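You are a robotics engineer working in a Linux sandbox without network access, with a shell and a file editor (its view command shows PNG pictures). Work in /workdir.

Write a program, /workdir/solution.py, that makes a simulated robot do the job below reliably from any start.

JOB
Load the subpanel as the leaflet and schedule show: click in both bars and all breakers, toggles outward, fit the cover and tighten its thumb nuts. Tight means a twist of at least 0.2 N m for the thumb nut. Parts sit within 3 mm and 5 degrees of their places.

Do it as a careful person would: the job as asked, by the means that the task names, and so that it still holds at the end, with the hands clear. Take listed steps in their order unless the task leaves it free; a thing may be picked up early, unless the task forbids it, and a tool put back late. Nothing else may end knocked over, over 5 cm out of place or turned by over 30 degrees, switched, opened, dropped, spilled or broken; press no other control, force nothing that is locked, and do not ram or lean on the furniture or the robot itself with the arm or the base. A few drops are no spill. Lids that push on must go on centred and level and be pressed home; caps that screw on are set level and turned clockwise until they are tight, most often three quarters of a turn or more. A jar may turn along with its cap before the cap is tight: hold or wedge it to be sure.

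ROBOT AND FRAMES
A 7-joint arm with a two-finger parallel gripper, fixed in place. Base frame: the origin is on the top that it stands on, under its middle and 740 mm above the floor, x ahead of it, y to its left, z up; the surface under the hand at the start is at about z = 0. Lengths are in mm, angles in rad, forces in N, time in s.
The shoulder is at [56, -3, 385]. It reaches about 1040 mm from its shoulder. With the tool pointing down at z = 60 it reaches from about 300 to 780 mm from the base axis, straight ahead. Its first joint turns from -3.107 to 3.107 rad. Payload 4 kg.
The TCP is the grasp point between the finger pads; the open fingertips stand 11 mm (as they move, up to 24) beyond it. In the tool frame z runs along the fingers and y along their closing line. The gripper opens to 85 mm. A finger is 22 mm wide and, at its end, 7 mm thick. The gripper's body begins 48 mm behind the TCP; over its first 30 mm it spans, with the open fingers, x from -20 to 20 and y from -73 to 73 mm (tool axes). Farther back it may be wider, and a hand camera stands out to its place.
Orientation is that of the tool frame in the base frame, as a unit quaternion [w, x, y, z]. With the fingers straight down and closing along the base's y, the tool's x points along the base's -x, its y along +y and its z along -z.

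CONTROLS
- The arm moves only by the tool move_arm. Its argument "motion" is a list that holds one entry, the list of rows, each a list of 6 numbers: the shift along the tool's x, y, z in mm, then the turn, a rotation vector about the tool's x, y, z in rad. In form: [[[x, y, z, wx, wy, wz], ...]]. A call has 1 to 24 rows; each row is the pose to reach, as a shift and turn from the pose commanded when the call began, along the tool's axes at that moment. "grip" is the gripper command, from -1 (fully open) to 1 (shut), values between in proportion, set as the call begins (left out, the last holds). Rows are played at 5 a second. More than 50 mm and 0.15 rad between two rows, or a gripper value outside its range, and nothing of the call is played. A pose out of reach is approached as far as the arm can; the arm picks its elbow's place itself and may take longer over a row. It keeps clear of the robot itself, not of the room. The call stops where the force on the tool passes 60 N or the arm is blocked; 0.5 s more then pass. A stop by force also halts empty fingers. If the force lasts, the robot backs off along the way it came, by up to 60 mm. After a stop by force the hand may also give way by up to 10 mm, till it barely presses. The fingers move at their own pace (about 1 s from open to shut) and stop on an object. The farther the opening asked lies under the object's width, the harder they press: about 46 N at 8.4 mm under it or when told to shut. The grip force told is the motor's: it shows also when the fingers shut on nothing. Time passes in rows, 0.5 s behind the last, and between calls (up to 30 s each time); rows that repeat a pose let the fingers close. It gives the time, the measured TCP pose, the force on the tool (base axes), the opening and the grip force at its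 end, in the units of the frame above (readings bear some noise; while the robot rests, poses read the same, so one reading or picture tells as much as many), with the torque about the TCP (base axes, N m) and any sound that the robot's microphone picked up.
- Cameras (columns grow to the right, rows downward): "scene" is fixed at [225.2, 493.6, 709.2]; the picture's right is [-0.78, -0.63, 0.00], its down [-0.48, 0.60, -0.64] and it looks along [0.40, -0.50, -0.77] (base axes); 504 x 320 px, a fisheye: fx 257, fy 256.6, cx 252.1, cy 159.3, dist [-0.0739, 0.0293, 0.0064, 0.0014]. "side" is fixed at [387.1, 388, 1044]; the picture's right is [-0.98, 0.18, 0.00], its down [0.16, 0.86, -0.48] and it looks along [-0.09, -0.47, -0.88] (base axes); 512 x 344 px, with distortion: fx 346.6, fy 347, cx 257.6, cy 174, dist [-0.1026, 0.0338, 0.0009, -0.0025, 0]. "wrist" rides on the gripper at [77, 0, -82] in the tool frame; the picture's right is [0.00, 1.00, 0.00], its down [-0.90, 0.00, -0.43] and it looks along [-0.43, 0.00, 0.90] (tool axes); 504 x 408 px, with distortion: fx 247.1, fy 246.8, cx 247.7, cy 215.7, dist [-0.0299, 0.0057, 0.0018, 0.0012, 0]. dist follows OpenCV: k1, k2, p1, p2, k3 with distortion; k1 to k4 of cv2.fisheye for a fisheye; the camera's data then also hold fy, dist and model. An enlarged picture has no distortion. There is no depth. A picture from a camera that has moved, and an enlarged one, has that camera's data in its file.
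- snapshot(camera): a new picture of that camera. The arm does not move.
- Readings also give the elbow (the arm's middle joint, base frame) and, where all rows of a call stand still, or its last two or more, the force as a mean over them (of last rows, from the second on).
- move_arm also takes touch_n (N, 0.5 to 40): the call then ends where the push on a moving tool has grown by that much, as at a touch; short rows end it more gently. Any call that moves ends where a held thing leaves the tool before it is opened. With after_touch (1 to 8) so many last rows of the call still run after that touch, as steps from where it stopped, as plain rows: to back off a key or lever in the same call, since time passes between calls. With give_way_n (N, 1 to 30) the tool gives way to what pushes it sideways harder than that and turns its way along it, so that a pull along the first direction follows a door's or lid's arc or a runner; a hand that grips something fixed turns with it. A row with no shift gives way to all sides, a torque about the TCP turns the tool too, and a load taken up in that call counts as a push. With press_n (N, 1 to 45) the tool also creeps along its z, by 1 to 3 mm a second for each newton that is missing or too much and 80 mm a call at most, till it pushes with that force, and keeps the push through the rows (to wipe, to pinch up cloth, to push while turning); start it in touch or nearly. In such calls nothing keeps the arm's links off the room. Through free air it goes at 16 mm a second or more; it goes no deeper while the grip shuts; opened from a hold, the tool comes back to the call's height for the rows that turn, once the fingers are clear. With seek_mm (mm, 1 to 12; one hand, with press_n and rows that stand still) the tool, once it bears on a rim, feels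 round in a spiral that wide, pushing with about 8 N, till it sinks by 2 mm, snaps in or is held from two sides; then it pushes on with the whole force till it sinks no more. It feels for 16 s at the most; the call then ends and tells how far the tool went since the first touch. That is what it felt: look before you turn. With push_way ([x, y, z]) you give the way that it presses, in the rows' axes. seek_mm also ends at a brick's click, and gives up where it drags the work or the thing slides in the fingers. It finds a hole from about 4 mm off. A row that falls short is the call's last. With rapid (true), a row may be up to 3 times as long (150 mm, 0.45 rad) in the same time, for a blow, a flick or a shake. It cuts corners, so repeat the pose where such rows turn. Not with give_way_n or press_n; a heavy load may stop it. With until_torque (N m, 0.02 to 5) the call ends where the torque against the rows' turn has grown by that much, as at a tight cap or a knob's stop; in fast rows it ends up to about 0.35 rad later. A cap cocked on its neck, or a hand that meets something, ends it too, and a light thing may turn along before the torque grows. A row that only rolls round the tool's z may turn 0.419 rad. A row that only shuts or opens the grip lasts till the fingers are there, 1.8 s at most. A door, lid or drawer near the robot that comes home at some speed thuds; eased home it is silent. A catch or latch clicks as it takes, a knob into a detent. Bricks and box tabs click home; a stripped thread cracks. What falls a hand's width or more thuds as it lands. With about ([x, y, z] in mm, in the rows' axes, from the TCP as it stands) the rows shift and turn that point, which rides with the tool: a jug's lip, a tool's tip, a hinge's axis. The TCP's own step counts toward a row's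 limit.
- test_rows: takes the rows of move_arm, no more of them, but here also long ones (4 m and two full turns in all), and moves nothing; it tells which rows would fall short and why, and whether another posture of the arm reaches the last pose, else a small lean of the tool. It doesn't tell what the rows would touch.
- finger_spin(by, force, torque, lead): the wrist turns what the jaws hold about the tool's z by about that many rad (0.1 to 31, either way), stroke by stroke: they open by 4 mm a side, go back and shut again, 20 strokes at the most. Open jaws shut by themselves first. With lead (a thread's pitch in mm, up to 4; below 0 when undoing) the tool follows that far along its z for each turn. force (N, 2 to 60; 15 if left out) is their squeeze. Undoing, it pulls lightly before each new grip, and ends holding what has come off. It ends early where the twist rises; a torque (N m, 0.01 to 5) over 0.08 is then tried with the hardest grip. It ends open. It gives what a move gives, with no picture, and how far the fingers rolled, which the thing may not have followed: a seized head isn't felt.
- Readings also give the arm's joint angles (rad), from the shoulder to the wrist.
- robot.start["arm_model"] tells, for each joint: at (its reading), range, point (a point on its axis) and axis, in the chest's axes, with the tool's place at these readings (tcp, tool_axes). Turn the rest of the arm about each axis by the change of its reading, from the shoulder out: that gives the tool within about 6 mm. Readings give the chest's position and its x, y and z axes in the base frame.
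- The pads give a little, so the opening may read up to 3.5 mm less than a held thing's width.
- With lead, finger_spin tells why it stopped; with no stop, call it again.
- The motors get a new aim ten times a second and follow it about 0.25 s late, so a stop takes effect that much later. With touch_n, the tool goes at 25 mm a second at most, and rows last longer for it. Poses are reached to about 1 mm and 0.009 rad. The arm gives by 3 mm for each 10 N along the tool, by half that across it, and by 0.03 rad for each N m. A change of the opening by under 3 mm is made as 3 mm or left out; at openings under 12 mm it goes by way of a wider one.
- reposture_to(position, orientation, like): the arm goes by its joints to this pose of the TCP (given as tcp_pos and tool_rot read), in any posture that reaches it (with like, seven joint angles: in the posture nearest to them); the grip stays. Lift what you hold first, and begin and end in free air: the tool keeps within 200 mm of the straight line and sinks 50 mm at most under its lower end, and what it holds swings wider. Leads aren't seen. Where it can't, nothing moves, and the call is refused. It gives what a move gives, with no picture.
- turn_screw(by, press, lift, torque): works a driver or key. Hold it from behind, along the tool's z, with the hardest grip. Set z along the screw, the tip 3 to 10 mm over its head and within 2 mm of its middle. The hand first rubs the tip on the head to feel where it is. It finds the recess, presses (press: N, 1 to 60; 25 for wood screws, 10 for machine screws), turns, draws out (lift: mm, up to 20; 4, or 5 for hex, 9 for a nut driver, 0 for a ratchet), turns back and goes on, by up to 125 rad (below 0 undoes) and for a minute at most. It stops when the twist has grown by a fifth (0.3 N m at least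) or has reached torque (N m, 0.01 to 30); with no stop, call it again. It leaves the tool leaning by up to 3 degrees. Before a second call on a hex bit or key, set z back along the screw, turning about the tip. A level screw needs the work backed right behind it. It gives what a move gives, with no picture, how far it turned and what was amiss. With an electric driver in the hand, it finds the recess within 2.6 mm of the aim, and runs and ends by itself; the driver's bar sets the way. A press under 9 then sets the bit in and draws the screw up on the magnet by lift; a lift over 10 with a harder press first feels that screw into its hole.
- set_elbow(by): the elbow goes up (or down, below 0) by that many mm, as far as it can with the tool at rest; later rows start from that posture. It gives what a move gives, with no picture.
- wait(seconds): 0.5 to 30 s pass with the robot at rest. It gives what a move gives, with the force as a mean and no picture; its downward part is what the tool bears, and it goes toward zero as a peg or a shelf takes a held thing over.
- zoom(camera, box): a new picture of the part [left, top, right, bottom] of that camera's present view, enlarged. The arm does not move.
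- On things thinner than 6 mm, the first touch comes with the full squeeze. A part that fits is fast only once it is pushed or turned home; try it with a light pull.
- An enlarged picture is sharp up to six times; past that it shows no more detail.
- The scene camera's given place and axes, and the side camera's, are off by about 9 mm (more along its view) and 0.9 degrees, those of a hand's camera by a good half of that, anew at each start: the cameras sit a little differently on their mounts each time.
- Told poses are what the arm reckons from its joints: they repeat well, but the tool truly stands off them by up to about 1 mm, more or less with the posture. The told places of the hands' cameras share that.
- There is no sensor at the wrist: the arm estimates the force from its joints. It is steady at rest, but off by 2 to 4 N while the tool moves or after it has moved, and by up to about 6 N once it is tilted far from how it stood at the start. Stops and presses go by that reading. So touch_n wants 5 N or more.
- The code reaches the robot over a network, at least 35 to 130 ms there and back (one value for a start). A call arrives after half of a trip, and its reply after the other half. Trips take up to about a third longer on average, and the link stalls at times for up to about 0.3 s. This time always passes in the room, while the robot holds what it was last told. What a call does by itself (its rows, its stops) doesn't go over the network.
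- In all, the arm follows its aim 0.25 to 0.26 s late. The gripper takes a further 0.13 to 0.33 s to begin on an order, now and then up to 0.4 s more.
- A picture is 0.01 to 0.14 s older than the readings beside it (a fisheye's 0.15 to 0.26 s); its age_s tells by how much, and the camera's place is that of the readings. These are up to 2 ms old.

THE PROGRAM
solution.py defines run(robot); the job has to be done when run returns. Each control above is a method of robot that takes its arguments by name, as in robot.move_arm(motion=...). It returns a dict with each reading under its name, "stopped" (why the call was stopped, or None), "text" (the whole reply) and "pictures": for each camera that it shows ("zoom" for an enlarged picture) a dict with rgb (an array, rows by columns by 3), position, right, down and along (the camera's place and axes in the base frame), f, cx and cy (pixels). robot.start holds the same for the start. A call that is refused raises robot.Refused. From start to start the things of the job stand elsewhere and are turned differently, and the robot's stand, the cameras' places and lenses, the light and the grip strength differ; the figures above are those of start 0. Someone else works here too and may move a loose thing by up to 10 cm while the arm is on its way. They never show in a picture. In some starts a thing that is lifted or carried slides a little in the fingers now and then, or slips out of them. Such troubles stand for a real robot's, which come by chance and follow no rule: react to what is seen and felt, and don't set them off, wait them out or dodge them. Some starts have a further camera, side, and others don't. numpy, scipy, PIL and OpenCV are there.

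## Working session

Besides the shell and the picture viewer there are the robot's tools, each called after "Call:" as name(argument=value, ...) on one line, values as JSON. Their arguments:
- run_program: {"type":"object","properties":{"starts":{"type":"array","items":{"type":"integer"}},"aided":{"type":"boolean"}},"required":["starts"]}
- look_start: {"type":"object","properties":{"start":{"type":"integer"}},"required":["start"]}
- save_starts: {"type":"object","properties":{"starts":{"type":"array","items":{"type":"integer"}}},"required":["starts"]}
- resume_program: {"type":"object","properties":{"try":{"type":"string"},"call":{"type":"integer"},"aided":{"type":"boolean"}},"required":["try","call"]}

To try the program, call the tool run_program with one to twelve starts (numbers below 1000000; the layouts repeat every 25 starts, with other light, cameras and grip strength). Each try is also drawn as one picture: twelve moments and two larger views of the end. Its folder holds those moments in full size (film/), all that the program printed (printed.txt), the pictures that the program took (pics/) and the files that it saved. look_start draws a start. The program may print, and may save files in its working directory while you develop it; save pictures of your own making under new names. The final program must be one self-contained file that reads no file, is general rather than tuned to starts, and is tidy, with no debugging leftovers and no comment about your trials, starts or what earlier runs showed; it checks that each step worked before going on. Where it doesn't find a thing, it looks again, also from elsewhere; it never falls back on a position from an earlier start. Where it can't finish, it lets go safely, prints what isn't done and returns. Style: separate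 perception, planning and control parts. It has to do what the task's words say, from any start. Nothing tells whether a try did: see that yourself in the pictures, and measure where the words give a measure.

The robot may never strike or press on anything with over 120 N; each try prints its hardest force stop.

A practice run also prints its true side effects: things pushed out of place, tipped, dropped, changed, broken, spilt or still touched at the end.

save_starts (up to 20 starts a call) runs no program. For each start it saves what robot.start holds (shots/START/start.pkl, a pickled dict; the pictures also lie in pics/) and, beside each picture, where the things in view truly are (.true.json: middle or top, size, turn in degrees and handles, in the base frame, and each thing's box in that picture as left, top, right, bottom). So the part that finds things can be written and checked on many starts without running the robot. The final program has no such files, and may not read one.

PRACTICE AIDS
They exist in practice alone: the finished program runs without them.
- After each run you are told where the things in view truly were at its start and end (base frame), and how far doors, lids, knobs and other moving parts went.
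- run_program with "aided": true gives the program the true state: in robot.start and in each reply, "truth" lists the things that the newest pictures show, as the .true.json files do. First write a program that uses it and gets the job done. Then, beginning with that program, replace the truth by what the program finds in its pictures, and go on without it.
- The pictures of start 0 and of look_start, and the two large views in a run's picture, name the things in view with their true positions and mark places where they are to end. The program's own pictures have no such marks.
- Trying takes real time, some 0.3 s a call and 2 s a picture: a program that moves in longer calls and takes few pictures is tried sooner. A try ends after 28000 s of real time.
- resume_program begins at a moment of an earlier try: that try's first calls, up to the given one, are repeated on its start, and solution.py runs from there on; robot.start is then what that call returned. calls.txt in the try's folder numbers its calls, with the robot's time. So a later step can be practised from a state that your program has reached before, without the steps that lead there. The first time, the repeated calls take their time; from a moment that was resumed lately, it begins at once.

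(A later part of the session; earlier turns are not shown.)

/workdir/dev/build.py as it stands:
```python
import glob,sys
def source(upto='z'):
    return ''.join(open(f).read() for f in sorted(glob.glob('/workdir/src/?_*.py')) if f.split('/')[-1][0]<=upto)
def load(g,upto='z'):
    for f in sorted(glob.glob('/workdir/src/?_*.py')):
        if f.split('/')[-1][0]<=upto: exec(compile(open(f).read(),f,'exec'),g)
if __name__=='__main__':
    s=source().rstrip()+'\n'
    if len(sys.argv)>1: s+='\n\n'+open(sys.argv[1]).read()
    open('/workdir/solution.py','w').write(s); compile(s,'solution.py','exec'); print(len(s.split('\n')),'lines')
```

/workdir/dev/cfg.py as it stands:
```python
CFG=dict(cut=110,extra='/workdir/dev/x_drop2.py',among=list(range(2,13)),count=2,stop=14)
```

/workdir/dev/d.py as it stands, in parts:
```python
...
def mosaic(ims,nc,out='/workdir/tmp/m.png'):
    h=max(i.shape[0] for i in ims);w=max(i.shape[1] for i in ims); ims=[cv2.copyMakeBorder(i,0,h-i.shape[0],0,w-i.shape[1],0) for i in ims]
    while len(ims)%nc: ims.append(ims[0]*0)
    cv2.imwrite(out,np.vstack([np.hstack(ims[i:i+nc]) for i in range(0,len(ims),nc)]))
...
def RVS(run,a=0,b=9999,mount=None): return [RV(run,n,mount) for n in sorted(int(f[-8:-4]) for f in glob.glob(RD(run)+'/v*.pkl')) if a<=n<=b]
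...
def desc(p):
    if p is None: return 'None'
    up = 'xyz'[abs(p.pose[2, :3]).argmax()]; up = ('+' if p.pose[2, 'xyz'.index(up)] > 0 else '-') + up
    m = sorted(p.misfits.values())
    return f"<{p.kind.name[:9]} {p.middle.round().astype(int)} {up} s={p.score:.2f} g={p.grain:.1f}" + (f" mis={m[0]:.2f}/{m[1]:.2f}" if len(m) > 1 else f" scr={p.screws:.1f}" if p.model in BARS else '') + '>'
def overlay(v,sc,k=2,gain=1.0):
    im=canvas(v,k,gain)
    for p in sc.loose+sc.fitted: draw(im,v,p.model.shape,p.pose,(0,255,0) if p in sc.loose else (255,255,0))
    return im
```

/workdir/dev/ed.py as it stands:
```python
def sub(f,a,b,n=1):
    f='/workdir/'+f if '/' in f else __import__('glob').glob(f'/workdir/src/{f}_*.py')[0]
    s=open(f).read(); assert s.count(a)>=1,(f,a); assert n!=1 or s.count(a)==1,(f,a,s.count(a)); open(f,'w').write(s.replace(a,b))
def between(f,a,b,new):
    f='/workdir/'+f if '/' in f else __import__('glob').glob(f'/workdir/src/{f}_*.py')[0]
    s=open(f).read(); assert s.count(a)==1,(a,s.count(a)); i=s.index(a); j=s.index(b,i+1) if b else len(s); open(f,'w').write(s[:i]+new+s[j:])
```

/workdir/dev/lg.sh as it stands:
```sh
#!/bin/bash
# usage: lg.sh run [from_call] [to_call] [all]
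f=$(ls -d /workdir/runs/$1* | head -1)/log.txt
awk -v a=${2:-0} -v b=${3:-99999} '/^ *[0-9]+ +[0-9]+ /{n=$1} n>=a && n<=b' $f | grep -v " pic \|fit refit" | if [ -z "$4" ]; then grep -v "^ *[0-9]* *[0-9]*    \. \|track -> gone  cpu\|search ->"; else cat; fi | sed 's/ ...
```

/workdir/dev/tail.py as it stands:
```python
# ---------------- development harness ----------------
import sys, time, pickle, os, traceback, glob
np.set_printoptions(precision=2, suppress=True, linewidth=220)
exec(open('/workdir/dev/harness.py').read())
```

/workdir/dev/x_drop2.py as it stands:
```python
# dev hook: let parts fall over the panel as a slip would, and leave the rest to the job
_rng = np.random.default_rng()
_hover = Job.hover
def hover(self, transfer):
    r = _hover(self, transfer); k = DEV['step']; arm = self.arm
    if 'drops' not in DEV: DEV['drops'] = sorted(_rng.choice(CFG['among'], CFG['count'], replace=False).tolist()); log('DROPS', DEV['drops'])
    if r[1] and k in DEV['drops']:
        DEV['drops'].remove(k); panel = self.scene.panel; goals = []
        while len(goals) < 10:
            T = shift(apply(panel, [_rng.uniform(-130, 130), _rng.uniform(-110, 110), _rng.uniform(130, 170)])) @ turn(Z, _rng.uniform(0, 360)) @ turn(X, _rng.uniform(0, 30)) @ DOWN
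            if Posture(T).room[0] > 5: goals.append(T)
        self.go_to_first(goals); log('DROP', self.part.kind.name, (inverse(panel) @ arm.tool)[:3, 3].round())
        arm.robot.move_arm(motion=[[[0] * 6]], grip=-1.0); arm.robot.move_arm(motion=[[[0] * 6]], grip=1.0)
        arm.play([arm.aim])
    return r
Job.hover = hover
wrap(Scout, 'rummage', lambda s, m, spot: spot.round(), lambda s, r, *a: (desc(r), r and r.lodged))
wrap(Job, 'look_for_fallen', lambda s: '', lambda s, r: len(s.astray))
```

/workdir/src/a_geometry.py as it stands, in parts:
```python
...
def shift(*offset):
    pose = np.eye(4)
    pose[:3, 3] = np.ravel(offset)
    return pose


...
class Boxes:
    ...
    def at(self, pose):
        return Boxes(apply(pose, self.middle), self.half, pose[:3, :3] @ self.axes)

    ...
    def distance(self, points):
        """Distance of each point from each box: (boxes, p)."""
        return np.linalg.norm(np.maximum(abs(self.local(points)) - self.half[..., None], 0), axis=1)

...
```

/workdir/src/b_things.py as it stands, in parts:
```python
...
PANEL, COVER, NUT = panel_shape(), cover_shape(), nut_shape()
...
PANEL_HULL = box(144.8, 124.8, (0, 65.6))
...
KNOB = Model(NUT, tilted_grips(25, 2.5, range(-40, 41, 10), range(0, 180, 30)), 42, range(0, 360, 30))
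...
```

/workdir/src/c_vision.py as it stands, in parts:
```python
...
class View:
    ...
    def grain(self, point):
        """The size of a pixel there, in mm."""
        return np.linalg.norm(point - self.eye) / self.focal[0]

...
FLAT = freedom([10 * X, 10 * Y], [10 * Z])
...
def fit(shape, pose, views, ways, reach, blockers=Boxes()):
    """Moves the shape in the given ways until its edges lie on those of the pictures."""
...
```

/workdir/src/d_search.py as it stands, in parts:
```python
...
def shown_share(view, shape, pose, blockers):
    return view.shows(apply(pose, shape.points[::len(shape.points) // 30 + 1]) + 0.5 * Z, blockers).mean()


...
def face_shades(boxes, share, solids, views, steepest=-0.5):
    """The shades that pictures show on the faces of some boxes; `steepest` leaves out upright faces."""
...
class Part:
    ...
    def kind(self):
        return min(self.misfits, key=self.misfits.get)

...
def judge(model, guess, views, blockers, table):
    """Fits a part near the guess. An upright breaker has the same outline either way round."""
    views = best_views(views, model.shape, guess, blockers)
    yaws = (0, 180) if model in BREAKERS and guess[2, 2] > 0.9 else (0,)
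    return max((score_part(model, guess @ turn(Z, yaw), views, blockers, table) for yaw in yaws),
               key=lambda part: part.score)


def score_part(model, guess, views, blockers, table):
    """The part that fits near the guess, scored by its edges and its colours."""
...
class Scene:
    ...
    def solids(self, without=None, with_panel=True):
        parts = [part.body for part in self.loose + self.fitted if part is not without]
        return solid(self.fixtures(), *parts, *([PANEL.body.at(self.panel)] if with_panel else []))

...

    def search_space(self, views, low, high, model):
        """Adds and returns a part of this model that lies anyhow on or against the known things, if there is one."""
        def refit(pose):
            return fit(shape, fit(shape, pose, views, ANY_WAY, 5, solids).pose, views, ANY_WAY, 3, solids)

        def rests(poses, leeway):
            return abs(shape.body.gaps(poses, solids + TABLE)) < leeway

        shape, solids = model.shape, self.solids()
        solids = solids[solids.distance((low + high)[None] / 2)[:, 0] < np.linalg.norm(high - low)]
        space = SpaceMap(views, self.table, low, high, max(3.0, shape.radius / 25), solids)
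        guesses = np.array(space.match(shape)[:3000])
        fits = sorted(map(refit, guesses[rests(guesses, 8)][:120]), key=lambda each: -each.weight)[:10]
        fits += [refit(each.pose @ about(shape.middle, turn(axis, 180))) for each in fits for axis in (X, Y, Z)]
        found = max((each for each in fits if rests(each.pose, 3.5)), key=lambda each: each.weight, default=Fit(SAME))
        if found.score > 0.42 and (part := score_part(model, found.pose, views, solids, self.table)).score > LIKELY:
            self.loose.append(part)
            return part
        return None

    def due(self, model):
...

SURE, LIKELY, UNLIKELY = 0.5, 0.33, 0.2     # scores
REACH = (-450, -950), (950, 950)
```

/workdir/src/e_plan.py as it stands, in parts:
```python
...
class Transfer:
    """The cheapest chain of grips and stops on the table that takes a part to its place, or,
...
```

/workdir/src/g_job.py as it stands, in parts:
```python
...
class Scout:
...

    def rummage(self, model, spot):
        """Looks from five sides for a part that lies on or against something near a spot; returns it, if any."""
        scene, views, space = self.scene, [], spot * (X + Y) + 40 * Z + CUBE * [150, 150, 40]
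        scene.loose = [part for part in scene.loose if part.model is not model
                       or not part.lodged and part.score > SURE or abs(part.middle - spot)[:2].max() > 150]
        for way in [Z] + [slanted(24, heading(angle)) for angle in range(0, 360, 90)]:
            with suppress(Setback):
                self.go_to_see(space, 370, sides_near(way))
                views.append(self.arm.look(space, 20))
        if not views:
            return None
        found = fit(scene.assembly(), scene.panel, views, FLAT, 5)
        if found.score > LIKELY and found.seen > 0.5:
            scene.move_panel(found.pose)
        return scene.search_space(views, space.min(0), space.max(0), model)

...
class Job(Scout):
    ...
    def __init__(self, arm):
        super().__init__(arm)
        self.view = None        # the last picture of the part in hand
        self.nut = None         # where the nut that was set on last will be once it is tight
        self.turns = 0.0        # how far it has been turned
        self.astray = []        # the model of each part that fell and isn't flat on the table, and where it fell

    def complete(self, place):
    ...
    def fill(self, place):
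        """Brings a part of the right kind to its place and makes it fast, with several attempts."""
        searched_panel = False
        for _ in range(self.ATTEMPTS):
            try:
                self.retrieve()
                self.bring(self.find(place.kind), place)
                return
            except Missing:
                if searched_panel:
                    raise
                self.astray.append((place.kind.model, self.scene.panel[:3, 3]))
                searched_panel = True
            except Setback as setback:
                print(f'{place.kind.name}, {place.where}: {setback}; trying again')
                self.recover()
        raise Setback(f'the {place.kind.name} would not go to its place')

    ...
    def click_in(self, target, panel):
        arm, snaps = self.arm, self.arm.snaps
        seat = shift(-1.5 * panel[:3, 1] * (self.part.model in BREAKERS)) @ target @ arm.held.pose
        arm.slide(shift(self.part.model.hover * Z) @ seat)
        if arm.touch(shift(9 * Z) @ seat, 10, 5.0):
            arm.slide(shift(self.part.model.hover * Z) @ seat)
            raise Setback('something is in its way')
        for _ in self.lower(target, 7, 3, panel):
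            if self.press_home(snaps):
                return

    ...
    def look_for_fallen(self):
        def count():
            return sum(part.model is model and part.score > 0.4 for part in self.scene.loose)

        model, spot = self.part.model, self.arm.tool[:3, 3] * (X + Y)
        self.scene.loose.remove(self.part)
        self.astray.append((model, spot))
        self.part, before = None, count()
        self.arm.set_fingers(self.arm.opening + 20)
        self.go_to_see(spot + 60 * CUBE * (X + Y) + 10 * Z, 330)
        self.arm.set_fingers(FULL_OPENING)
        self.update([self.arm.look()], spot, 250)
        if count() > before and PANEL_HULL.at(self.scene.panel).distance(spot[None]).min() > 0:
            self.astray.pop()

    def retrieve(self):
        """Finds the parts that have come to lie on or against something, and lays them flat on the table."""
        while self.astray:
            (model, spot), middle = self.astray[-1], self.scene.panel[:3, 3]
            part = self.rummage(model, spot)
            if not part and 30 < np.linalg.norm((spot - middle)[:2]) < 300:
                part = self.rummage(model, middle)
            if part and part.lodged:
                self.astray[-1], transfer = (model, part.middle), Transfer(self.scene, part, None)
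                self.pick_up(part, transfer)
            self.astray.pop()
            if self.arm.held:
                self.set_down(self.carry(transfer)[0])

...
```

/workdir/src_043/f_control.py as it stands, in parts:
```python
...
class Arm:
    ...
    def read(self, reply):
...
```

```bash
cd /workdir; cat > tmp/e1.py <<'EOF'
exec(open('/workdir/dev/ed.py').read())
sub('d', """        if found.score > 0.42 and (part := score_part(model, found.pose, views, solids, self.table)).score > LIKELY:
            self.loose.append(part)
            return part
        return None
""", """        if found.score < needed:
            return None
        self.loose.append(score_part(model, found.pose, views, solids, self.table))
        return self.loose[-1]
""")
sub('d', "def search_space(self, views, low, high, model):", "def search_space(self, views, low, high, model, needed):")
sub('d', """SURE, LIKELY, UNLIKELY = 0.5, 0.33, 0.2     # scores
""", """SURE, LIKELY, UNLIKELY = 0.5, 0.33, 0.2     # scores
PLAINLY, FAINTLY = 0.47, 0.4                # scores at which a part that may lie anyhow counts as seen
""")
sub('g', "def rummage(self, model, spot):", "def rummage(self, model, spot, needed):")
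sub('g', "return scene.search_space(views, space.min(0), space.max(0), model)", "return scene.search_space(views, space.min(0), space.max(0), model, needed)")
sub('g', """        self.astray = []        # the model of each part that fell and isn't flat on the table, and where it fell
""", """        self.astray = []        # parts that fell: the model, where it fell, and the score that a sighting needs
""")
sub('g', "self.astray.append((place.kind.model, self.scene.panel[:3, 3]))", "self.astray.append((place.kind.model, self.scene.panel[:3, 3], FAINTLY))")
sub('g', """        self.astray.append((model, spot))
""", """        self.astray.append((model, spot, FAINTLY))
""")
sub('g', """        if count() > before and PANEL_HULL.at(self.scene.panel).distance(spot[None]).min() > 0:
            self.astray.pop()
""", """        if count() > before:
            over_panel = PANEL_HULL.at(self.scene.panel).distance(spot[None]).min() <= 0
            self.astray[-1:] = [(model, spot, PLAINLY)] * over_panel
""")
sub('g', """            (model, spot), middle = self.astray[-1], self.scene.panel[:3, 3]
            part = self.rummage(model, spot)
""", """            (model, spot, needed), middle = self.astray[-1], self.scene.panel[:3, 3]
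            part = self.rummage(model, spot, needed)
""")
sub('g', "part = self.rummage(model, middle)", "part = self.rummage(model, middle, needed)")
sub('g', """                self.astray[-1], transfer = (model, part.middle), Transfer(self.scene, part, None)
""", """                self.astray[-1], transfer = (model, part.middle, PLAINLY), Transfer(self.scene, part, None)
""")
sub('g', "seat = shift(-1.5 * panel[:3, 1] *", "seat = shift(-3 * panel[:3, 1] *")
EOF
python tmp/e1.py; grep -n "def distance" -A10 src/a_geometry.py; sed -i "s/lambda s, m, spot: spot.round()/lambda s, m, spot, n: (spot.round(), n)/" dev/x_drop2.py
```

```text
140:    def distance(self, points):
141-        """Distance of each point from each box: (boxes, p)."""
142-        return np.linalg.norm(np.maximum(abs(self.local(points)) - self.half[..., None], 0), axis=1)
143-
144-    def pierced(self, starts, ends):
145-        """How far along each line it last leaves the solid, as a share of the line; 0 if it misses."""
146-        start = self.local(starts)
147-        way = self.local(ends) - start + 1e-9
148-        centre, spread = -start / way, self.half[..., None] / abs(way)
149-        enter, leave = (centre - spread).max(1), (centre + spread).min(1)
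150-        return np.where((enter < leave) & (enter < 1), leave, 0).max(0, initial=0)
```

```bash
cd /workdir; echo "CFG=dict(cut=90)" > dev/cfg.py; python dev/build.py dev/tail.py; cp -r src src_045
```

```text
2293 lines
```

Call:
run_program(starts=[326,329,335,336,346,349,333,334,337,338])

```text
start 326: the program ran to its end; ended at 1910 s after 1067 calls; force stops 0; side effects: none; picture: runs/045_start326/film.png
truly, at the start (base frame, mm): subpanel middle [283.0, 60.0, 42.0], turned -91.0 degrees; panel cover middle [187.0, -303.0, 9.0], turned -116.0 degrees; neutral bar middle [472.0, -81.0, 7.0], turned 0.0 degrees; ground bar middle [672.0, -261.0, 7.0], turned 152.0 degrees; dryer breaker middle [309.0, 483.0, 25.0], turned 42.0 degrees; fifteen amp breaker middle [363.0, 352.0, 12.0], turned 92.0 degrees; ground fault breaker middle [81.0, 314.0, 12.0], turned 136.0 degrees; fifteen amp breaker middle [492.0, 176.0, 12.0], turned -88.0 degrees; fifteen amp breaker middle [186.0, 522.0, 12.0], turned 74.0 degrees; ground fault breaker middle [480.0, 373.0, 12.0], turned 79.0 degrees; twenty amp breaker middle [468.0, 268.0, 12.0], turned 9.0 degrees; arc fault breaker middle [224.0, 362.0, 12.0], turned -45.0 degrees; twenty amp breaker middle [432.0, 500.0, 12.0], turned 106.0 degrees; range breaker middle [324.0, 592.0, 25.0], turned -22.0 degrees; arc fault breaker middle [228.0, 258.0, 12.0], turned 9.0 degrees; twenty amp breaker middle [488.0, 61.0, 12.0], turned 138.0 degrees
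truly, at the end (base frame, mm): subpanel middle [284.0, 59.0, 42.0], turned -91.0 degrees; panel cover middle [285.0, 59.0, 75.0], turned -91.0 degrees; neutral bar middle [286.0, 172.0, 47.0], turned 89.0 degrees; ground bar middle [282.0, -54.0, 47.0], turned -91.0 degrees; dryer breaker middle [348.0, 100.0, 48.0], turned -91.0 degrees; fifteen amp breaker middle [259.0, 101.0, 48.0], turned -91.0 degrees; ground fault breaker middle [285.0, 101.0, 48.0], turned -91.0 degrees; fifteen amp breaker middle [234.0, 102.0, 48.0], turned -91.0 degrees; fifteen amp breaker middle [310.0, 100.0, 48.0], turned -91.0 degrees; ground fault breaker middle [208.0, 102.0, 48.0], turned -91.0 degrees; twenty amp breaker middle [207.0, 19.0, 48.0], turned -91.0 degrees; arc fault breaker middle [334.0, 17.0, 48.0], turned -91.0 degrees; twenty amp breaker middle [359.0, 16.0, 48.0], turned -91.0 degrees; range breaker middle [270.0, 18.0, 48.0], turned -91.0 degrees; arc fault breaker middle [232.0, 19.0, 48.0], turned -91.0 degrees; twenty amp breaker middle [308.0, 17.0, 48.0], turned -91.0 degrees
step 16 t=1910 real=2296

start 329: the program ran to its end; ended at 1012 s after 551 calls; force stops 0; side effects: none; picture: runs/045_start329/film.png
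truly, at the start (base frame, mm): subpanel middle [310.0, 250.0, 42.0], turned -90.0 degrees; panel cover middle [291.0, -103.0, 9.0], turned -89.0 degrees; neutral bar middle [496.0, -66.0, 7.0], turned 47.0 degrees; ground bar middle [526.0, -211.0, 7.0], turned 130.0 degrees; dryer breaker middle [209.0, 709.0, 25.0], turned -150.0 degrees; fifteen amp breaker middle [188.0, 618.0, 12.0], turned -156.0 degrees; ground fault breaker middle [270.0, 461.0, 12.0], turned 95.0 degrees; fifteen amp breaker middle [393.0, 721.0, 12.0], turned -60.0 degrees; fifteen amp breaker middle [316.0, 578.0, 12.0], turned -119.0 degrees; ground fault breaker middle [482.0, 242.0, 12.0], turned -68.0 degrees; twenty amp breaker middle [161.0, 501.0, 12.0], turned 146.0 degrees; arc fault breaker middle [472.0, 442.0, 12.0], turned -153.0 degrees; twenty amp breaker middle [490.0, 669.0, 12.0], turned -41.0 degrees; range breaker middle [494.0, 778.0, 25.0], turned -165.0 degrees; arc fault breaker middle [79.0, 377.0, 12.0], turned 54.0 degrees; twenty amp breaker middle [430.0, 551.0, 12.0], turned 14.0 degrees
truly, at the end (base frame, mm): subpanel middle [310.0, 250.0, 42.0], turned -90.0 degrees; panel cover middle [291.0, -103.0, 9.0], turned -89.0 degrees; neutral bar middle [310.0, 363.0, 47.0], turned 90.0 degrees; ground bar middle [310.0, 137.0, 47.0], turned 90.0 degrees; dryer breaker middle [374.0, 292.0, 48.0], turned -90.0 degrees; fifteen amp breaker middle [336.0, 292.0, 48.0], turned -90.0 degrees; ground fault breaker middle [310.0, 292.0, 48.0], turned -90.0 degrees; fifteen amp breaker middle [285.0, 292.0, 48.0], turned -90.0 degrees; fifteen amp breaker middle [260.0, 292.0, 48.0], turned -90.0 degrees; ground fault breaker middle [479.0, 152.0, 12.0],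 turned -53.0 degrees; twenty amp breaker middle [147.0, 498.0, 12.0], turned 145.0 degrees; arc fault breaker middle [472.0, 442.0, 12.0], turned -153.0 degrees; twenty amp breaker middle [490.0, 669.0, 12.0], turned -41.0 degrees; range breaker middle [494.0, 778.0, 25.0], turned -165.0 degrees; arc fault breaker middle [79.0, 377.0, 12.0], turned 54.0 degrees; twenty amp breaker middle [430.0, 551.0, 12.0], turned 14.0 degrees
ground fault breaker, left column, place 6: it slipped out of the fingers; trying again
CRASH ~~~~~~~~^^^^^^^
  File "<string>", line 39, in g
  File "solution.py", line 1975, in
step 7 t=1012 real=1141

start 335: the program ran to its end; ended at 285 s after 136 calls; force stops 0; side effects: none; picture: runs/045_start335/film.png
truly, at the start (base frame, mm): subpanel middle [310.0, 150.0, 42.0], turned -90.0 degrees; panel cover middle [259.0, -209.0, 9.0], turned -97.0 degrees; neutral bar middle [490.0, 1.0, 9.0], turned 9.0 degrees; ground bar middle [538.0, -364.0, 7.0], turned -6.0 degrees; dryer breaker middle [405.0, 354.0, 25.0], turned 81.0 degrees; fifteen amp breaker middle [232.0, 596.0, 12.0], turned -89.0 degrees; ground fault breaker middle [92.0, 263.0, 12.0], turned -74.0 degrees; fifteen amp breaker middle [128.0, 635.0, 12.0], turned 126.0 degrees; fifteen amp breaker middle [92.0, 461.0, 12.0], turned 86.0 degrees; ground fault breaker middle [477.0, 232.0, 12.0], turned -133.0 degrees; twenty amp breaker middle [316.0, 636.0, 12.0], turned -53.0 degrees; arc fault breaker middle [140.0, 357.0, 12.0], turned -166.0 degrees; twenty amp breaker middle [302.0, 490.0, 12.0], turned -87.0 degrees; range breaker middle [486.0, 660.0, 25.0], turned -174.0 degrees; arc fault breaker middle [201.0, 482.0, 12.0],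 turned 78.0 degrees; twenty amp breaker middle [290.0, 349.0, 12.0], turned -54.0 degrees
truly, at the end (base frame, mm): subpanel middle [310.0, 150.0, 42.0], turned -90.0 degrees; panel cover middle [259.0, -209.0, 9.0], turned -97.0 degrees; neutral bar middle [310.0, 263.0, 47.0], turned 90.0 degrees; ground bar middle [440.0, -185.0, 7.0], turned -66.0 degrees; dryer breaker middle [405.0, 354.0, 25.0], turned 81.0 degrees; fifteen amp breaker middle [232.0, 596.0, 12.0], turned -89.0 degrees; ground fault breaker middle [92.0, 263.0, 12.0], turned -74.0 degrees; fifteen amp breaker middle [128.0, 635.0, 12.0], turned 126.0 degrees; fifteen amp breaker middle [92.0, 461.0, 12.0], turned 86.0 degrees; ground fault breaker middle [477.0, 232.0, 12.0], turned -133.0 degrees; twenty amp breaker middle [316.0, 636.0, 12.0], turned -53.0 degrees; arc fault breaker middle [140.0, 357.0, 12.0], turned -166.0 degrees; twenty amp breaker middle [302.0, 490.0, 12.0], turned -87.0 degrees; range breaker middle [486.0, 660.0, 25.0], turned -174.0 degrees; arc fault breaker middle [201.0, 482.0, 12.0], turned 78.0 degrees; twenty amp breaker middle [290.0, 349.0, 12.0], turned -54.0 degrees
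ground bar, right holder: it slipped out of the fingers; trying again
CRASH ~~~~~~~~^^^^^^^
  File "<string>", line 39, in g
  File "solution.py", line 1975, in
step 1 t=285 real=468

start 336: the program ran to its end; ended at 1971 s after 999 calls; force stops 0; side effects: none; picture: runs/045_start336/film.png
truly, at the start (base frame, mm): subpanel middle [276.0, -207.0, 42.0], turned -135.0 degrees; panel cover middle [-36.0, -392.0, 9.0], turned -147.0 degrees; neutral bar middle [175.0, -499.0, 7.0], turned 124.0 degrees; ground bar middle [260.0, -666.0, 7.0], turned -18.0 degrees; dryer breaker middle [557.0, -29.0, 34.0], turned -132.0 degrees; fifteen amp breaker middle [672.0, -26.0, 12.0], turned 47.0 degrees; ground fault breaker middle [498.0, 13.0, 12.0], turned 48.0 degrees; fifteen amp breaker middle [493.0, -124.0, 12.0], turned 137.0 degrees; fifteen amp breaker middle [524.0, 162.0, 12.0], turned 3.0 degrees; ground fault breaker middle [183.0, 114.0, 12.0], turned -1.0 degrees; twenty amp breaker middle [373.0, 338.0, 12.0], turned 6.0 degrees; arc fault breaker middle [299.0, 110.0, 34.0], turned -140.0 degrees; twenty amp breaker middle [449.0, 241.0, 12.0], turned 160.0 degrees; range breaker middle [637.0, 103.0, 25.0], turned 33.0 degrees; arc fault breaker middle [353.0, 202.0, 12.0], turned 120.0 degrees; twenty amp breaker middle [366.0, -10.0, 12.0], turned 141.0 degrees
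truly, at the end (base frame, mm): subpanel middle [276.0, -207.0, 42.0], turned -136.0 degrees; panel cover middle [277.0, -207.0, 75.0], turned -136.0 degrees; neutral bar middle [357.0, -128.0, 47.0], turned -136.0 degrees; ground bar middle [195.0, -286.0, 47.0], turned -136.0 degrees; dryer breaker middle [350.0, -223.0, 48.0], turned -136.0 degrees; fifteen amp breaker middle [270.0, -142.0, 48.0], turned -136.0 degrees; ground fault breaker middle [306.0, -178.0, 48.0], turned -136.0 degrees; fifteen amp breaker middle [288.0, -160.0, 48.0], turned -136.0 degrees; fifteen amp breaker middle [324.0, -196.0, 48.0], turned -136.0 degrees; ground fault breaker middle [253.0, -124.0, 48.0], turned -136.0 degrees; twenty amp breaker middle [264.0, -254.0, 48.0], turned -136.0 degrees; arc fault breaker middle [211.0, -200.0, 48.0], turned -136.0 degrees; twenty amp breaker middle [300.0, -291.0, 48.0], turned -136.0 degrees; range breaker middle [238.0, -227.0, 48.0], turned -136.0 degrees; arc fault breaker middle [282.0, -272.0, 48.0], turned -136.0 degrees; twenty amp breaker middle [193.0, -182.0, 48.0], turned -136.0 degrees
step 16 t=1971 real=2354

start 346: the program ran to its end; ended at 381 s after 176 calls; force stops 0; side effects: none; picture: runs/045_start346/film.png
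truly, at the start (base frame, mm): subpanel middle [310.0, 150.0, 42.0], turned -90.0 degrees; panel cover middle [236.0, -241.0, 9.0], turned 88.0 degrees; neutral bar middle [288.0, -52.0, 7.0], turned -80.0 degrees; ground bar middle [486.0, -209.0, 7.0], turned -15.0 degrees; dryer breaker middle [464.0, 510.0, 25.0], turned -15.0 degrees; fifteen amp breaker middle [74.0, 343.0, 12.0], turned -28.0 degrees; ground fault breaker middle [204.0, 364.0, 34.0], turned -97.0 degrees; fifteen amp breaker middle [231.0, 579.0, 12.0], turned 53.0 degrees; fifteen amp breaker middle [327.0, 592.0, 12.0], turned 32.0 degrees; ground fault breaker middle [477.0, 142.0, 12.0], turned -101.0 degrees; twenty amp breaker middle [110.0, 576.0, 12.0], turned 50.0 degrees; arc fault breaker middle [397.0, 428.0, 12.0], turned 37.0 degrees; twenty amp breaker middle [302.0, 467.0, 12.0], turned -71.0 degrees; range breaker middle [461.0, 648.0, 25.0], turned 171.0 degrees; arc fault breaker middle [270.0, 357.0, 34.0], turned -115.0 degrees; twenty amp breaker middle [403.0, 348.0, 12.0], turned -156.0 degrees
truly, at the end (base frame, mm): subpanel middle [310.0, 150.0, 42.0], turned -90.0 degrees; panel cover middle [236.0, -241.0, 9.0], turned 88.0 degrees; neutral bar middle [310.0, 263.0, 47.0], turned -90.0 degrees; ground bar middle [434.0, -114.0, 7.0], turned -43.0 degrees; dryer breaker middle [464.0, 510.0, 25.0], turned -15.0 degrees; fifteen amp breaker middle [74.0, 343.0, 12.0], turned -28.0 degrees; ground fault breaker middle [204.0, 364.0, 34.0], turned -97.0 degrees; fifteen amp breaker middle [231.0, 579.0, 12.0], turned 53.0 degrees; fifteen amp breaker middle [327.0, 592.0, 12.0], turned 32.0 degrees; ground fault breaker middle [477.0, 142.0, 12.0], turned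 -101.0 degrees; twenty amp breaker middle [110.0, 576.0, 12.0], turned 50.0 degrees; arc fault breaker middle [397.0, 428.0, 12.0], turned 37.0 degrees; twenty amp breaker middle [302.0, 467.0, 12.0], turned -71.0 degrees; range breaker middle [461.0, 648.0, 25.0], turned 171.0 degrees; arc fault breaker middle [270.0, 357.0, 34.0], turned -115.0 degrees; twenty amp breaker middle [403.0, 348.0, 12.0], turned -156.0 degrees
ground bar, right holder: it slipped out of the fingers; trying again
CRASH ~~~~~~~~^^^^^^^
  File "<string>", line 39, in g
  File "solution.py", line 1975, in
step 1 t=381 real=541

start 349: the program ran to its end; ended at 2322 s after 1193 calls; force stops 0; side effects: none; picture: runs/045_start349/film.png
truly, at the start (base frame, mm): subpanel middle [275.0, 141.0, 42.0], turned -87.0 degrees; panel cover middle [234.0, -202.0, 9.0], turned -91.0 degrees; neutral bar middle [487.0, -148.0, 9.0], turned 8.0 degrees; ground bar middle [539.0, -273.0, 7.0], turned -120.0 degrees; dryer breaker middle [382.0, 390.0, 25.0], turned 96.0 degrees; fifteen amp breaker middle [289.0, 386.0, 12.0], turned -123.0 degrees; ground fault breaker middle [186.0, 383.0, 12.0], turned -141.0 degrees; fifteen amp breaker middle [307.0, 664.0, 12.0], turned 27.0 degrees; fifteen amp breaker middle [136.0, 648.0, 12.0], turned -176.0 degrees; ground fault breaker middle [510.0, 581.0, 12.0], turned -105.0 degrees; twenty amp breaker middle [267.0, 541.0, 12.0], turned -26.0 degrees; arc fault breaker middle [382.0, 505.0, 12.0], turned 111.0 degrees; twenty amp breaker middle [128.0, 574.0, 12.0], turned 12.0 degrees; range breaker middle [480.0, 367.0, 25.0], turned 6.0 degrees; arc fault breaker middle [60.0, 442.0, 12.0], turned -146.0 degrees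; twenty amp breaker middle [481.0, 226.0, 12.0], turned 67.0 degrees
truly, at the end (base frame, mm): subpanel middle [275.0, 141.0, 42.0], turned -87.0 degrees; panel cover middle [275.0, 141.0, 75.0], turned -87.0 degrees; neutral bar middle [270.0, 254.0, 47.0], turned 93.0 degrees; ground bar middle [280.0, 29.0, 47.0], turned 93.0 degrees; dryer breaker middle [337.0, 186.0, 48.0], turned -87.0 degrees; fifteen amp breaker middle [248.0, 182.0, 48.0], turned -87.0 degrees; ground fault breaker middle [197.0, 179.0, 48.0], turned -87.0 degrees; fifteen amp breaker middle [299.0, 184.0, 48.0], turned -88.0 degrees; fifteen amp breaker middle [222.0, 181.0, 48.0], turned -87.0 degrees; ground fault breaker middle [273.0, 183.0, 48.0], turned -87.0 degrees; twenty amp breaker middle [201.0, 96.0, 48.0], turned -88.0 degrees; arc fault breaker middle [226.0, 98.0, 48.0], turned -88.0 degrees; twenty amp breaker middle [353.0, 103.0, 48.0], turned -88.0 degrees; range breaker middle [264.0, 99.0, 48.0], turned -87.0 degrees; arc fault breaker middle [328.0, 102.0, 48.0], turned -87.0 degrees; twenty amp breaker middle [302.0, 101.0, 48.0], turned -88.0 degrees
neutral bar, left holder: it is no longer where it was; trying again
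15 A breaker, left column, place 2: the fingers met something; trying again
thumb nut, front stud: it is no longer where it was; trying again
thumb nut, front stud: there is no room for the fingers; trying again
step 16 t=2322 real=2590

start 333: the program ran to its end; ended at 1227 s after 669 calls; force stops 0; side effects: none; picture: runs/045_start333/film.png
truly, at the start (base frame, mm): subpanel middle [310.0, 100.0, 42.0], turned -90.0 degrees; panel cover middle [254.0, -234.0, 9.0], turned -92.0 degrees; neutral bar middle [469.0, -1.0, 7.0], turned 7.0 degrees; ground bar middle [503.0, -310.0, 7.0], turned -79.0 degrees; dryer breaker middle [370.0, 407.0, 25.0], turned -4.0 degrees; fifteen amp breaker middle [284.0, 457.0, 34.0], turned -88.0 degrees; ground fault breaker middle [96.0, 306.0, 12.0], turned -78.0 degrees; fifteen amp breaker middle [240.0, 633.0, 12.0], turned -148.0 degrees; fifteen amp breaker middle [200.0, 503.0, 12.0], turned -44.0 degrees; ground fault breaker middle [462.0, 301.0, 12.0], turned 42.0 degrees; twenty amp breaker middle [486.0, 587.0, 12.0], turned -151.0 degrees; arc fault breaker middle [88.0, 418.0, 12.0], turned -173.0 degrees; twenty amp breaker middle [350.0, 561.0, 12.0], turned -99.0 degrees; range breaker middle [491.0, 477.0, 25.0], turned 100.0 degrees; arc fault breaker middle [212.0, 317.0, 12.0], turned 119.0 degrees; twenty amp breaker middle [360.0, 286.0, 12.0], turned 33.0 degrees
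truly, at the end (base frame, mm): subpanel middle [310.0, 100.0, 42.0], turned -90.0 degrees; panel cover middle [254.0, -234.0, 9.0], turned -92.0 degrees; neutral bar middle [310.0, 213.0, 47.0], turned 90.0 degrees; ground bar middle [310.0, -13.0, 47.0], turned -90.0 degrees; dryer breaker middle [374.0, 141.0, 48.0], turned -90.0 degrees; fifteen amp breaker middle [259.0, 141.0, 48.0], turned -90.0 degrees; ground fault breaker middle [310.0, 141.0, 48.0], turned -90.0 degrees; fifteen amp breaker middle [285.0, 141.0, 48.0], turned -90.0 degrees; fifteen amp breaker middle [336.0, 141.0, 48.0], turned -90.0 degrees; ground fault breaker middle [234.0, 141.0, 48.0], turned -90.0 degrees; twenty amp breaker middle [336.0, 58.0, 48.0], turned -90.0 degrees; arc fault breaker middle [361.0, 58.0, 48.0], turned -90.0 degrees; twenty amp breaker middle [350.0, 561.0, 12.0], turned -99.0 degrees; range breaker middle [381.0, 393.0, 25.0], turned -123.0 degrees; arc fault breaker middle [212.0, 317.0, 12.0], turned 119.0 degrees; twenty amp breaker middle [386.0, 58.0, 48.0], turned -90.0 degrees
20 A breaker, right column, place 1: the fingers met something; trying again
20 A breaker, right column, place 1: the fingers met something; trying again
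range breaker, right column, place 4: it slipped out of the fingers; trying again
CRASH ~~~~~~~~^^^^^^^
  File "<string>", line 39, in g
  File "solution.py", line 1975, in
step 11 t=1227 real=1374

start 334: the program ran to its end; ended at 1786 s after 931 calls; force stops 0; side effects: none; picture: runs/045_start334/film.png
truly, at the start (base frame, mm): subpanel middle [269.0, 106.0, 42.0], turned -86.0 degrees; panel cover middle [260.0, -247.0, 9.0], turned -83.0 degrees; neutral bar middle [441.0, -73.0, 9.0], turned 11.0 degrees; ground bar middle [592.0, -215.0, 7.0], turned 142.0 degrees; dryer breaker middle [395.0, 332.0, 25.0], turned 15.0 degrees; fifteen amp breaker middle [283.0, 340.0, 12.0], turned -135.0 degrees; ground fault breaker middle [-15.0, 516.0, 12.0], turned 71.0 degrees; fifteen amp breaker middle [286.0, 423.0, 34.0], turned -87.0 degrees; fifteen amp breaker middle [302.0, 646.0, 12.0], turned -32.0 degrees; ground fault breaker middle [122.0, 329.0, 12.0], turned 101.0 degrees; twenty amp breaker middle [436.0, 545.0, 12.0], turned 92.0 degrees; arc fault breaker middle [134.0, 495.0, 12.0], turned -95.0 degrees; twenty amp breaker middle [421.0, 444.0, 12.0], turned -156.0 degrees; range breaker middle [340.0, 569.0, 25.0], turned 177.0 degrees; arc fault breaker middle [230.0, 537.0, 12.0], turned 83.0 degrees; twenty amp breaker middle [-7.0, 341.0, 12.0], turned -34.0 degrees
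truly, at the end (base frame, mm): subpanel middle [270.0, 104.0, 42.0], turned -86.0 degrees; panel cover middle [270.0, 104.0, 75.0], turned -86.0 degrees; neutral bar middle [263.0, 216.0, 47.0], turned 94.0 degrees; ground bar middle [278.0, -9.0, 47.0], turned -86.0 degrees; dryer breaker middle [331.0, 149.0, 48.0], turned -86.0 degrees; fifteen amp breaker middle [242.0, 143.0, 48.0], turned -86.0 degrees; ground fault breaker middle [192.0, 140.0, 48.0], turned -86.0 degrees; fifteen amp breaker middle [293.0, 147.0, 48.0], turned -86.0 degrees; fifteen amp breaker middle [217.0, 141.0, 48.0], turned -86.0 degrees; ground fault breaker middle [268.0, 145.0, 48.0], turned -86.0 degrees; twenty amp breaker middle [299.0, 64.0, 48.0], turned -86.0 degrees; arc fault breaker middle [324.0, 66.0, 48.0], turned -86.0 degrees; twenty amp breaker middle [349.0, 67.0, 48.0], turned -86.0 degrees; range breaker middle [261.0, 61.0, 48.0], turned -86.0 degrees; arc fault breaker middle [223.0, 59.0, 48.0], turned -86.0 degrees; twenty amp breaker middle [197.0, 57.0, 48.0], turned -86.0 degrees
step 16 t=1786 real=2054

start 337: the program ran to its end; ended at 1692 s after 904 calls; force stops 0; side effects: none; picture: runs/045_start337/film.png
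truly, at the start (base frame, mm): subpanel middle [302.0, 156.0, 42.0], turned -89.0 degrees; panel cover middle [259.0, -165.0, 9.0], turned 85.0 degrees; neutral bar middle [445.0, -159.0, 9.0], turned 18.0 degrees; ground bar middle [573.0, -153.0, 7.0], turned 22.0 degrees; dryer breaker middle [243.0, 709.0, 25.0], turned 98.0 degrees; fifteen amp breaker middle [26.0, 303.0, 12.0], turned 132.0 degrees; ground fault breaker middle [201.0, 358.0, 34.0], turned -93.0 degrees; fifteen amp breaker middle [461.0, 640.0, 12.0], turned -65.0 degrees; fifteen amp breaker middle [153.0, 472.0, 12.0], turned -127.0 degrees; ground fault breaker middle [471.0, 389.0, 12.0], turned -78.0 degrees; twenty amp breaker middle [296.0, 594.0, 12.0], turned 117.0 degrees; arc fault breaker middle [111.0, 585.0, 12.0], turned 75.0 degrees; twenty amp breaker middle [304.0, 372.0, 12.0], turned 8.0 degrees; range breaker middle [512.0, 518.0, 25.0], turned 93.0 degrees; arc fault breaker middle [345.0, 459.0, 12.0], turned 11.0 degrees; twenty amp breaker middle [477.0, 287.0, 12.0], turned -111.0 degrees
truly, at the end (base frame, mm): subpanel middle [302.0, 156.0, 42.0], turned -89.0 degrees; panel cover middle [302.0, 156.0, 75.0], turned 91.0 degrees; neutral bar middle [300.0, 269.0, 47.0], turned 91.0 degrees; ground bar middle [304.0, 43.0, 47.0], turned 91.0 degrees; dryer breaker middle [365.0, 199.0, 48.0], turned -89.0 degrees; fifteen amp breaker middle [326.0, 198.0, 48.0], turned -89.0 degrees; ground fault breaker middle [225.0, 196.0, 48.0], turned -89.0 degrees; fifteen amp breaker middle [250.0, 196.0, 48.0], turned -89.0 degrees; fifteen amp breaker middle [276.0, 197.0, 48.0], turned -89.0 degrees; ground fault breaker middle [301.0, 197.0, 48.0], turned -89.0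 degrees; twenty amp breaker middle [328.0, 115.0, 48.0], turned -89.0 degrees; arc fault breaker middle [354.0, 115.0, 48.0], turned -89.0 degrees; twenty amp breaker middle [379.0, 116.0, 48.0], turned -89.0 degrees; range breaker middle [290.0, 114.0, 48.0], turned -89.0 degrees; arc fault breaker middle [252.0, 113.0, 48.0], turned -89.0 degrees; twenty amp breaker middle [227.0, 113.0, 48.0], turned -89.0 degrees
step 16 t=1692 real=1968

start 338: the program ran to its end; ended at 910 s after 482 calls; force stops 0; side effects: none; picture: runs/045_start338/film.png
truly, at the start (base frame, mm): subpanel middle [310.0, 250.0, 42.0], turned -90.0 degrees; panel cover middle [270.0, -106.0, 9.0], turned -80.0 degrees; neutral bar middle [457.0, -52.0, 9.0], turned -15.0 degrees; ground bar middle [551.0, -191.0, 7.0], turned 67.0 degrees; dryer breaker middle [492.0, 504.0, 25.0], turned 88.0 degrees; fifteen amp breaker middle [339.0, 714.0, 12.0], turned 28.0 degrees; ground fault breaker middle [97.0, 398.0, 12.0], turned 85.0 degrees; fifteen amp breaker middle [281.0, 595.0, 12.0], turned 138.0 degrees; fifteen amp breaker middle [463.0, 685.0, 12.0], turned -26.0 degrees; ground fault breaker middle [438.0, 598.0, 12.0], turned -177.0 degrees; twenty amp breaker middle [281.0, 499.0, 12.0], turned 111.0 degrees; arc fault breaker middle [123.0, 510.0, 12.0], turned 14.0 degrees; twenty amp breaker middle [71.0, 655.0, 12.0], turned -123.0 degrees; range breaker middle [206.0, 678.0, 25.0], turned -61.0 degrees; arc fault breaker middle [482.0, 404.0, 12.0], turned 74.0 degrees; twenty amp breaker middle [291.0, 427.0, 34.0], turned 180.0 degrees
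truly, at the end (base frame, mm): subpanel middle [310.0, 250.0, 42.0], turned -90.0 degrees; panel cover middle [270.0, -106.0, 9.0], turned -80.0 degrees; neutral bar middle [310.0, 363.0, 47.0], turned -90.0 degrees; ground bar middle [310.0, 137.0, 47.0], turned 90.0 degrees; dryer breaker middle [374.0, 292.0, 48.0], turned -90.0 degrees; fifteen amp breaker middle [285.0, 291.0, 48.0], turned -90.0 degrees; ground fault breaker middle [234.0, 291.0, 48.0], turned -90.0 degrees; fifteen amp breaker middle [259.0, 291.0, 48.0], turned -90.0 degrees; fifteen amp breaker middle [336.0, 291.0, 48.0], turned -90.0 degrees; ground fault breaker middle [310.0, 291.0, 48.0], turned -90.0 degrees; twenty amp breaker middle [281.0, 499.0, 12.0], turned 111.0 degrees; arc fault breaker middle [123.0, 510.0, 12.0], turned 14.0 degrees; twenty amp breaker middle [71.0, 655.0, 12.0], turned -123.0 degrees; range breaker middle [206.0, 678.0, 25.0], turned -61.0 degrees; arc fault breaker middle [482.0, 404.0, 12.0], turned 74.0 degrees; twenty amp breaker middle [299.0, 427.0, 34.0], turned -180.0 degrees
15 A breaker, left column, place 2: it is no longer where it was; trying again
15 A breaker, left column, place 5: the fingers met something; trying again
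15 A breaker, left column, place 5: it is no longer where it was; trying again
20 A breaker, right column, place 1: it slipped out of the fingers; trying again
CRASH ~~~~~~~~^^^^^^^
  File "<string>", line 39, in g
  File "solution.py", line 1975, in
step 8 t=909 real=1089
```

```bash
cd /workdir; grep -A30 Traceback runs/045_start335/log.txt | tail -6; cat > tmp/e1.py <<'EOF'
exec(open('/workdir/dev/ed.py').read())
sub('g', """            over_panel = PANEL_HULL.at(self.scene.panel).distance(spot[None]).min() <= 0
            self.astray[-1:] = [(model, spot, PLAINLY)] * over_panel
""", """            self.astray.pop()
            if PANEL_HULL.at(self.scene.panel).distance(spot[None]).min() == 0:
                self.astray.append((model, spot, PLAINLY))
""")
EOF
python tmp/e1.py; grep -n "\] \* \|) \* (.*[<>]" src/*.py | cut -c1-170; W=170 dev/lg.sh 045_start349 0 9999 | grep -n "===== 16" -A40 | grep -v "   \. \|noroute" | cut -d- -f2- | head -40
```

```text
    ~~~~~~~~~~~~^^
  File "<string>", line 39, in g
  File "solution.py", line 2225, in recover
    self.look_for_fallen()
    ~~~~~~~~~~~~~~~~~~~~^^
  File "solution.py", line 2247, in look_for_fallen
src/a_geometry.py:80:    return frame(pose[:3, 3] * (X + Y), pose[:3, 0], Z)
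src/a_geometry.py:191:    crossed = (abs(t[:, q] * r[:, p] - t[:, p] * r[:, q]) - a[:, p] * s[:, q] - a[:, q] * s[:, p]
src/a_geometry.py:192:               - b[:, :, p] * s[:, :, q] - b[:, :, q] * s[:, :, p])
src/b_things.py:65:                    rows.append([middle + run * axes[:, along] + half[along - 1] * u + half[along - 2] * v,
src/b_things.py:66:                                 axes[:, along] * 2 * half[along] / count, u, v])
src/c_vision.py:116:    normal = along[:, ::-1] * [-1, 1]
src/c_vision.py:121:    grid = (at[:, None, None] + run[:, None, None] * normal[:, None, None]
src/c_vision.py:122:            + np.array([-1.5, 0, 1.5])[:, None] * along[:, None, None])
src/d_search.py:104:    tops = spots + body.top(spots)[:, None] * Z
src/d_search.py:148:                spot = np.unravel_index(votes.argmax(), votes.shape)[::-1] * self.cell + [*self.low, 0]
src/d_search.py:217:        points = apply(pose, along[..., None] * Y + height * Z)
src/d_search.py:286:        tinted = (warmth - table[1]) * (1 if len(shape.warm) else -1) > 0.08
src/e_plan.py:34:        m = forearm.transpose(0, 2, 1) @ tools[:, :3, :3] * [-1, -1, 1]
src/e_plan.py:128:        nodes += stops + [stop * [1, 1, 1, 1, 0, 0, 1] for stop in stops[1:5]] + [stops[4] * [1, 1, 1, 1, 0, 0, 0]]
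src/e_plan.py:302:        toll = np.array([0.0] * len(self.goals) + [self.STOP + cost for _, cost in stops])
src/e_plan.py:360:    closing = unit(tool[:3, 1] * (X + Y))
src/f_control.py:102:            rows += [last] * int(gaps[-1] < 40)
src/f_control.py:131:        self.play([self.aim] * 5, press_n=force, push_way=(-self.aim[2, :3]).tolist(), **options)
src/g_job.py:366:        seat = shift(-3 * panel[:3, 1] * (self.part.model in BREAKERS)) @ target @ arm.held.pose
src/g_job.py:402:        self.nut = shift((self.arm.tool @ inverse(self.arm.held.pose))[:3, 3] * (X + Y) + target[2, 3] * Z)
src/g_job.py:483:        model, spot = self.part.model, self.arm.tool[:3, 3] * (X + Y)
src/g_job.py:515:                arm.touch(shift(-arm.tool[2, 3] * Z) @ arm.tool)
364: 862 1606 fill ===== 16 thumb nut front stud
 862 1606 inspect <thumb nut [ 671 -104 7] +z s=0.51 g=1.1>
 865 1610 inspect -> <thumb nut [ 671 -104 7] +z s=0.51 g=1.1> cpu=0.2
 865 1610 tour 
 908 1683 inspect <thumb nut [ 670 -104 7] +z s=0.61 g=1.3>
 911 1685 inspect -> <thumb nut [ 670 -104 7] +z s=0.61 g=1.3> cpu=0.2
 911 1685 tour 
 964 1801 inspect <thumb nut [ 671 -104 7] +z s=0.46 g=1.5>
 967 1806 inspect -> <thumb nut [ 671 -104 7] +z s=0.46 g=1.5> cpu=0.3
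 967 1806 tour 
1020 1916 SETBACK no thumb nut is to be seen
1031 1933 fit rummage s=0.23 seen=1.76 [-0.6 -0.3 0. -0. -0. -0.2]
1031 1933 pick_up <thumb nut [401 166 82] +x s=0.07 g=0.9>
1033 1961 fit take s=0.19 seen=0.63 [ 1.3 0.9 -0.4 -0.1 0. -0. ]
1033 1961 SETBACK it is no longer where it was
1033 1961 PRINT thumb nut, front stud: it is no longer where it was; trying again
1033 1961 recover 
1043 1975 fit rummage s=0.24 seen=1.51 [-0.3 0.3 0. -0. -0. -0.1]
1043 1975 pick_up <thumb nut [531 245 27] +x s=0.00 g=1.2>
1043 1975 SETBACK there is no room for the fingers
1043 1975 PRINT thumb nut, front stud: there is no room for the fingers; trying again
1043 1975 recover 
1055 2016 fit rummage s=0.23 seen=0.69 [-0.1 -0.2 0. -0. -0. -0. ]
1066 2052 fit rummage s=0.24 seen=1.77 [-0.8 -0.2 0. -0. -0. -0.2]
1066 2052 inspect <thumb nut [ 671 -105 7] +z s=0.58 g=1.6>
1070 2072 inspect -> <thumb nut [ 670 -105 7] +z s=0.53 g=0.2> cpu=0.2
1070 2072 pick_up <thumb nut [ 670 -105 7] +z s=0.53 g=0.2>
1073 2078 fit take s=0.60 seen=0.89 [ 0. -0.5 1.3 0.1 -0. -0. ]
1078 2085 pick_up -> w=25 tilt=20 cpu=0.1
1081 2094 in_hand s=0.63 seen=0.68 w=92 [-0.1 -1. 0.7 0.1 0. 0. ] 
1081 2094 carry -> place=True tilt=20 cpu=1.3
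1081 2094 install 
1081 2094 fit install s=0.62 seen=0.08 [-1.3 0.2 -0.3 -0.1 0. -0.2]
1087 2099 in_hand s=0.63 seen=0.63 w=91 [-0.1 1.1 -0.4 -0.1 -0. -0. ] 
1088 2107 let_go snaps=14 pops=0
1094 2118 twist -> False len=130 od=False z=105.8 cpu=0.0
1108 2138 twist -> False len=130 od=False z=106.3 cpu=0.0
1115 2152 twist -> False len=130 od=False z=105.0 cpu=0.0
1121 2164 twist -> False len=130 od=False z=104.8 cpu=0.0
1126 2176 twist -> False len=130 od=False z=104.7 cpu=0.0
```

```bash
cd /workdir; cat > tmp/v1.py <<'EOF'
import sys; sys.path.insert(0,'/workdir/dev')
from d import *
vs=RVS('045_start349',863,865)+RVS('045_start349',909,911)+RVS('045_start349',1067,1070)
ims=[]
for a,b in zip(vs[::2],vs[1::2]):
    sc=a.scene; p=[p for p in sc.loose if p.model is KNOB][0]; bl=sc.solids(without=p)
    print(a.n,desc(p),[shown_share(v,NUT,p.pose,bl) for v in (a,b)],desc(judge(KNOB,p.pose,[a,b],bl,sc.table)),fit(NUT,p.pose,[b],FLAT,5,bl).score, [v.grain(p.middle) for v in (a,b)], sc.table, np.median(face_shades(p.body,0.7,p.body+bl,[b]),0))
    ims+=[overlay(a,sc,1),overlay(b,sc,1)]
mosaic(ims[0::2]+ims[1::2],3)
EOF
python tmp/v1.py
```

```text
864 <thumb nut [ 671 -104    7] +z s=0.51 g=1.1> [np.float64(1.0), np.float64(1.0)] <thumb nut [ 670 -105    7] +z s=0.24 g=0.2> 0.5162082029306784 [np.float64(1.0592601981872807), np.float64(0.19141455229035573)] [5.22 0.4  0.04] [5.42 0.46 0.2 ]
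910 <thumb nut [ 670 -104    7] +z s=0.61 g=1.3> [np.float64(1.0), np.float64(1.0)] <thumb nut [ 670 -105    7] +z s=0.23 g=0.2> 0.5211439797256339 [np.float64(1.0638445957647649), np.float64(0.1908785622126921)] [5.22 0.4  0.04] [5.43 0.43 0.15]
1069 <thumb nut [ 671 -105    7] +z s=0.58 g=1.6> [np.float64(1.0), np.float64(1.0)] <thumb nut [ 670 -105    7] +z s=0.53 g=0.2> 0.5357131849185766 [np.float64(1.0669072479317165), np.float64(0.19349193190309918)] [5.22 0.4  0.04] [5.25 0.81 0.25]
```

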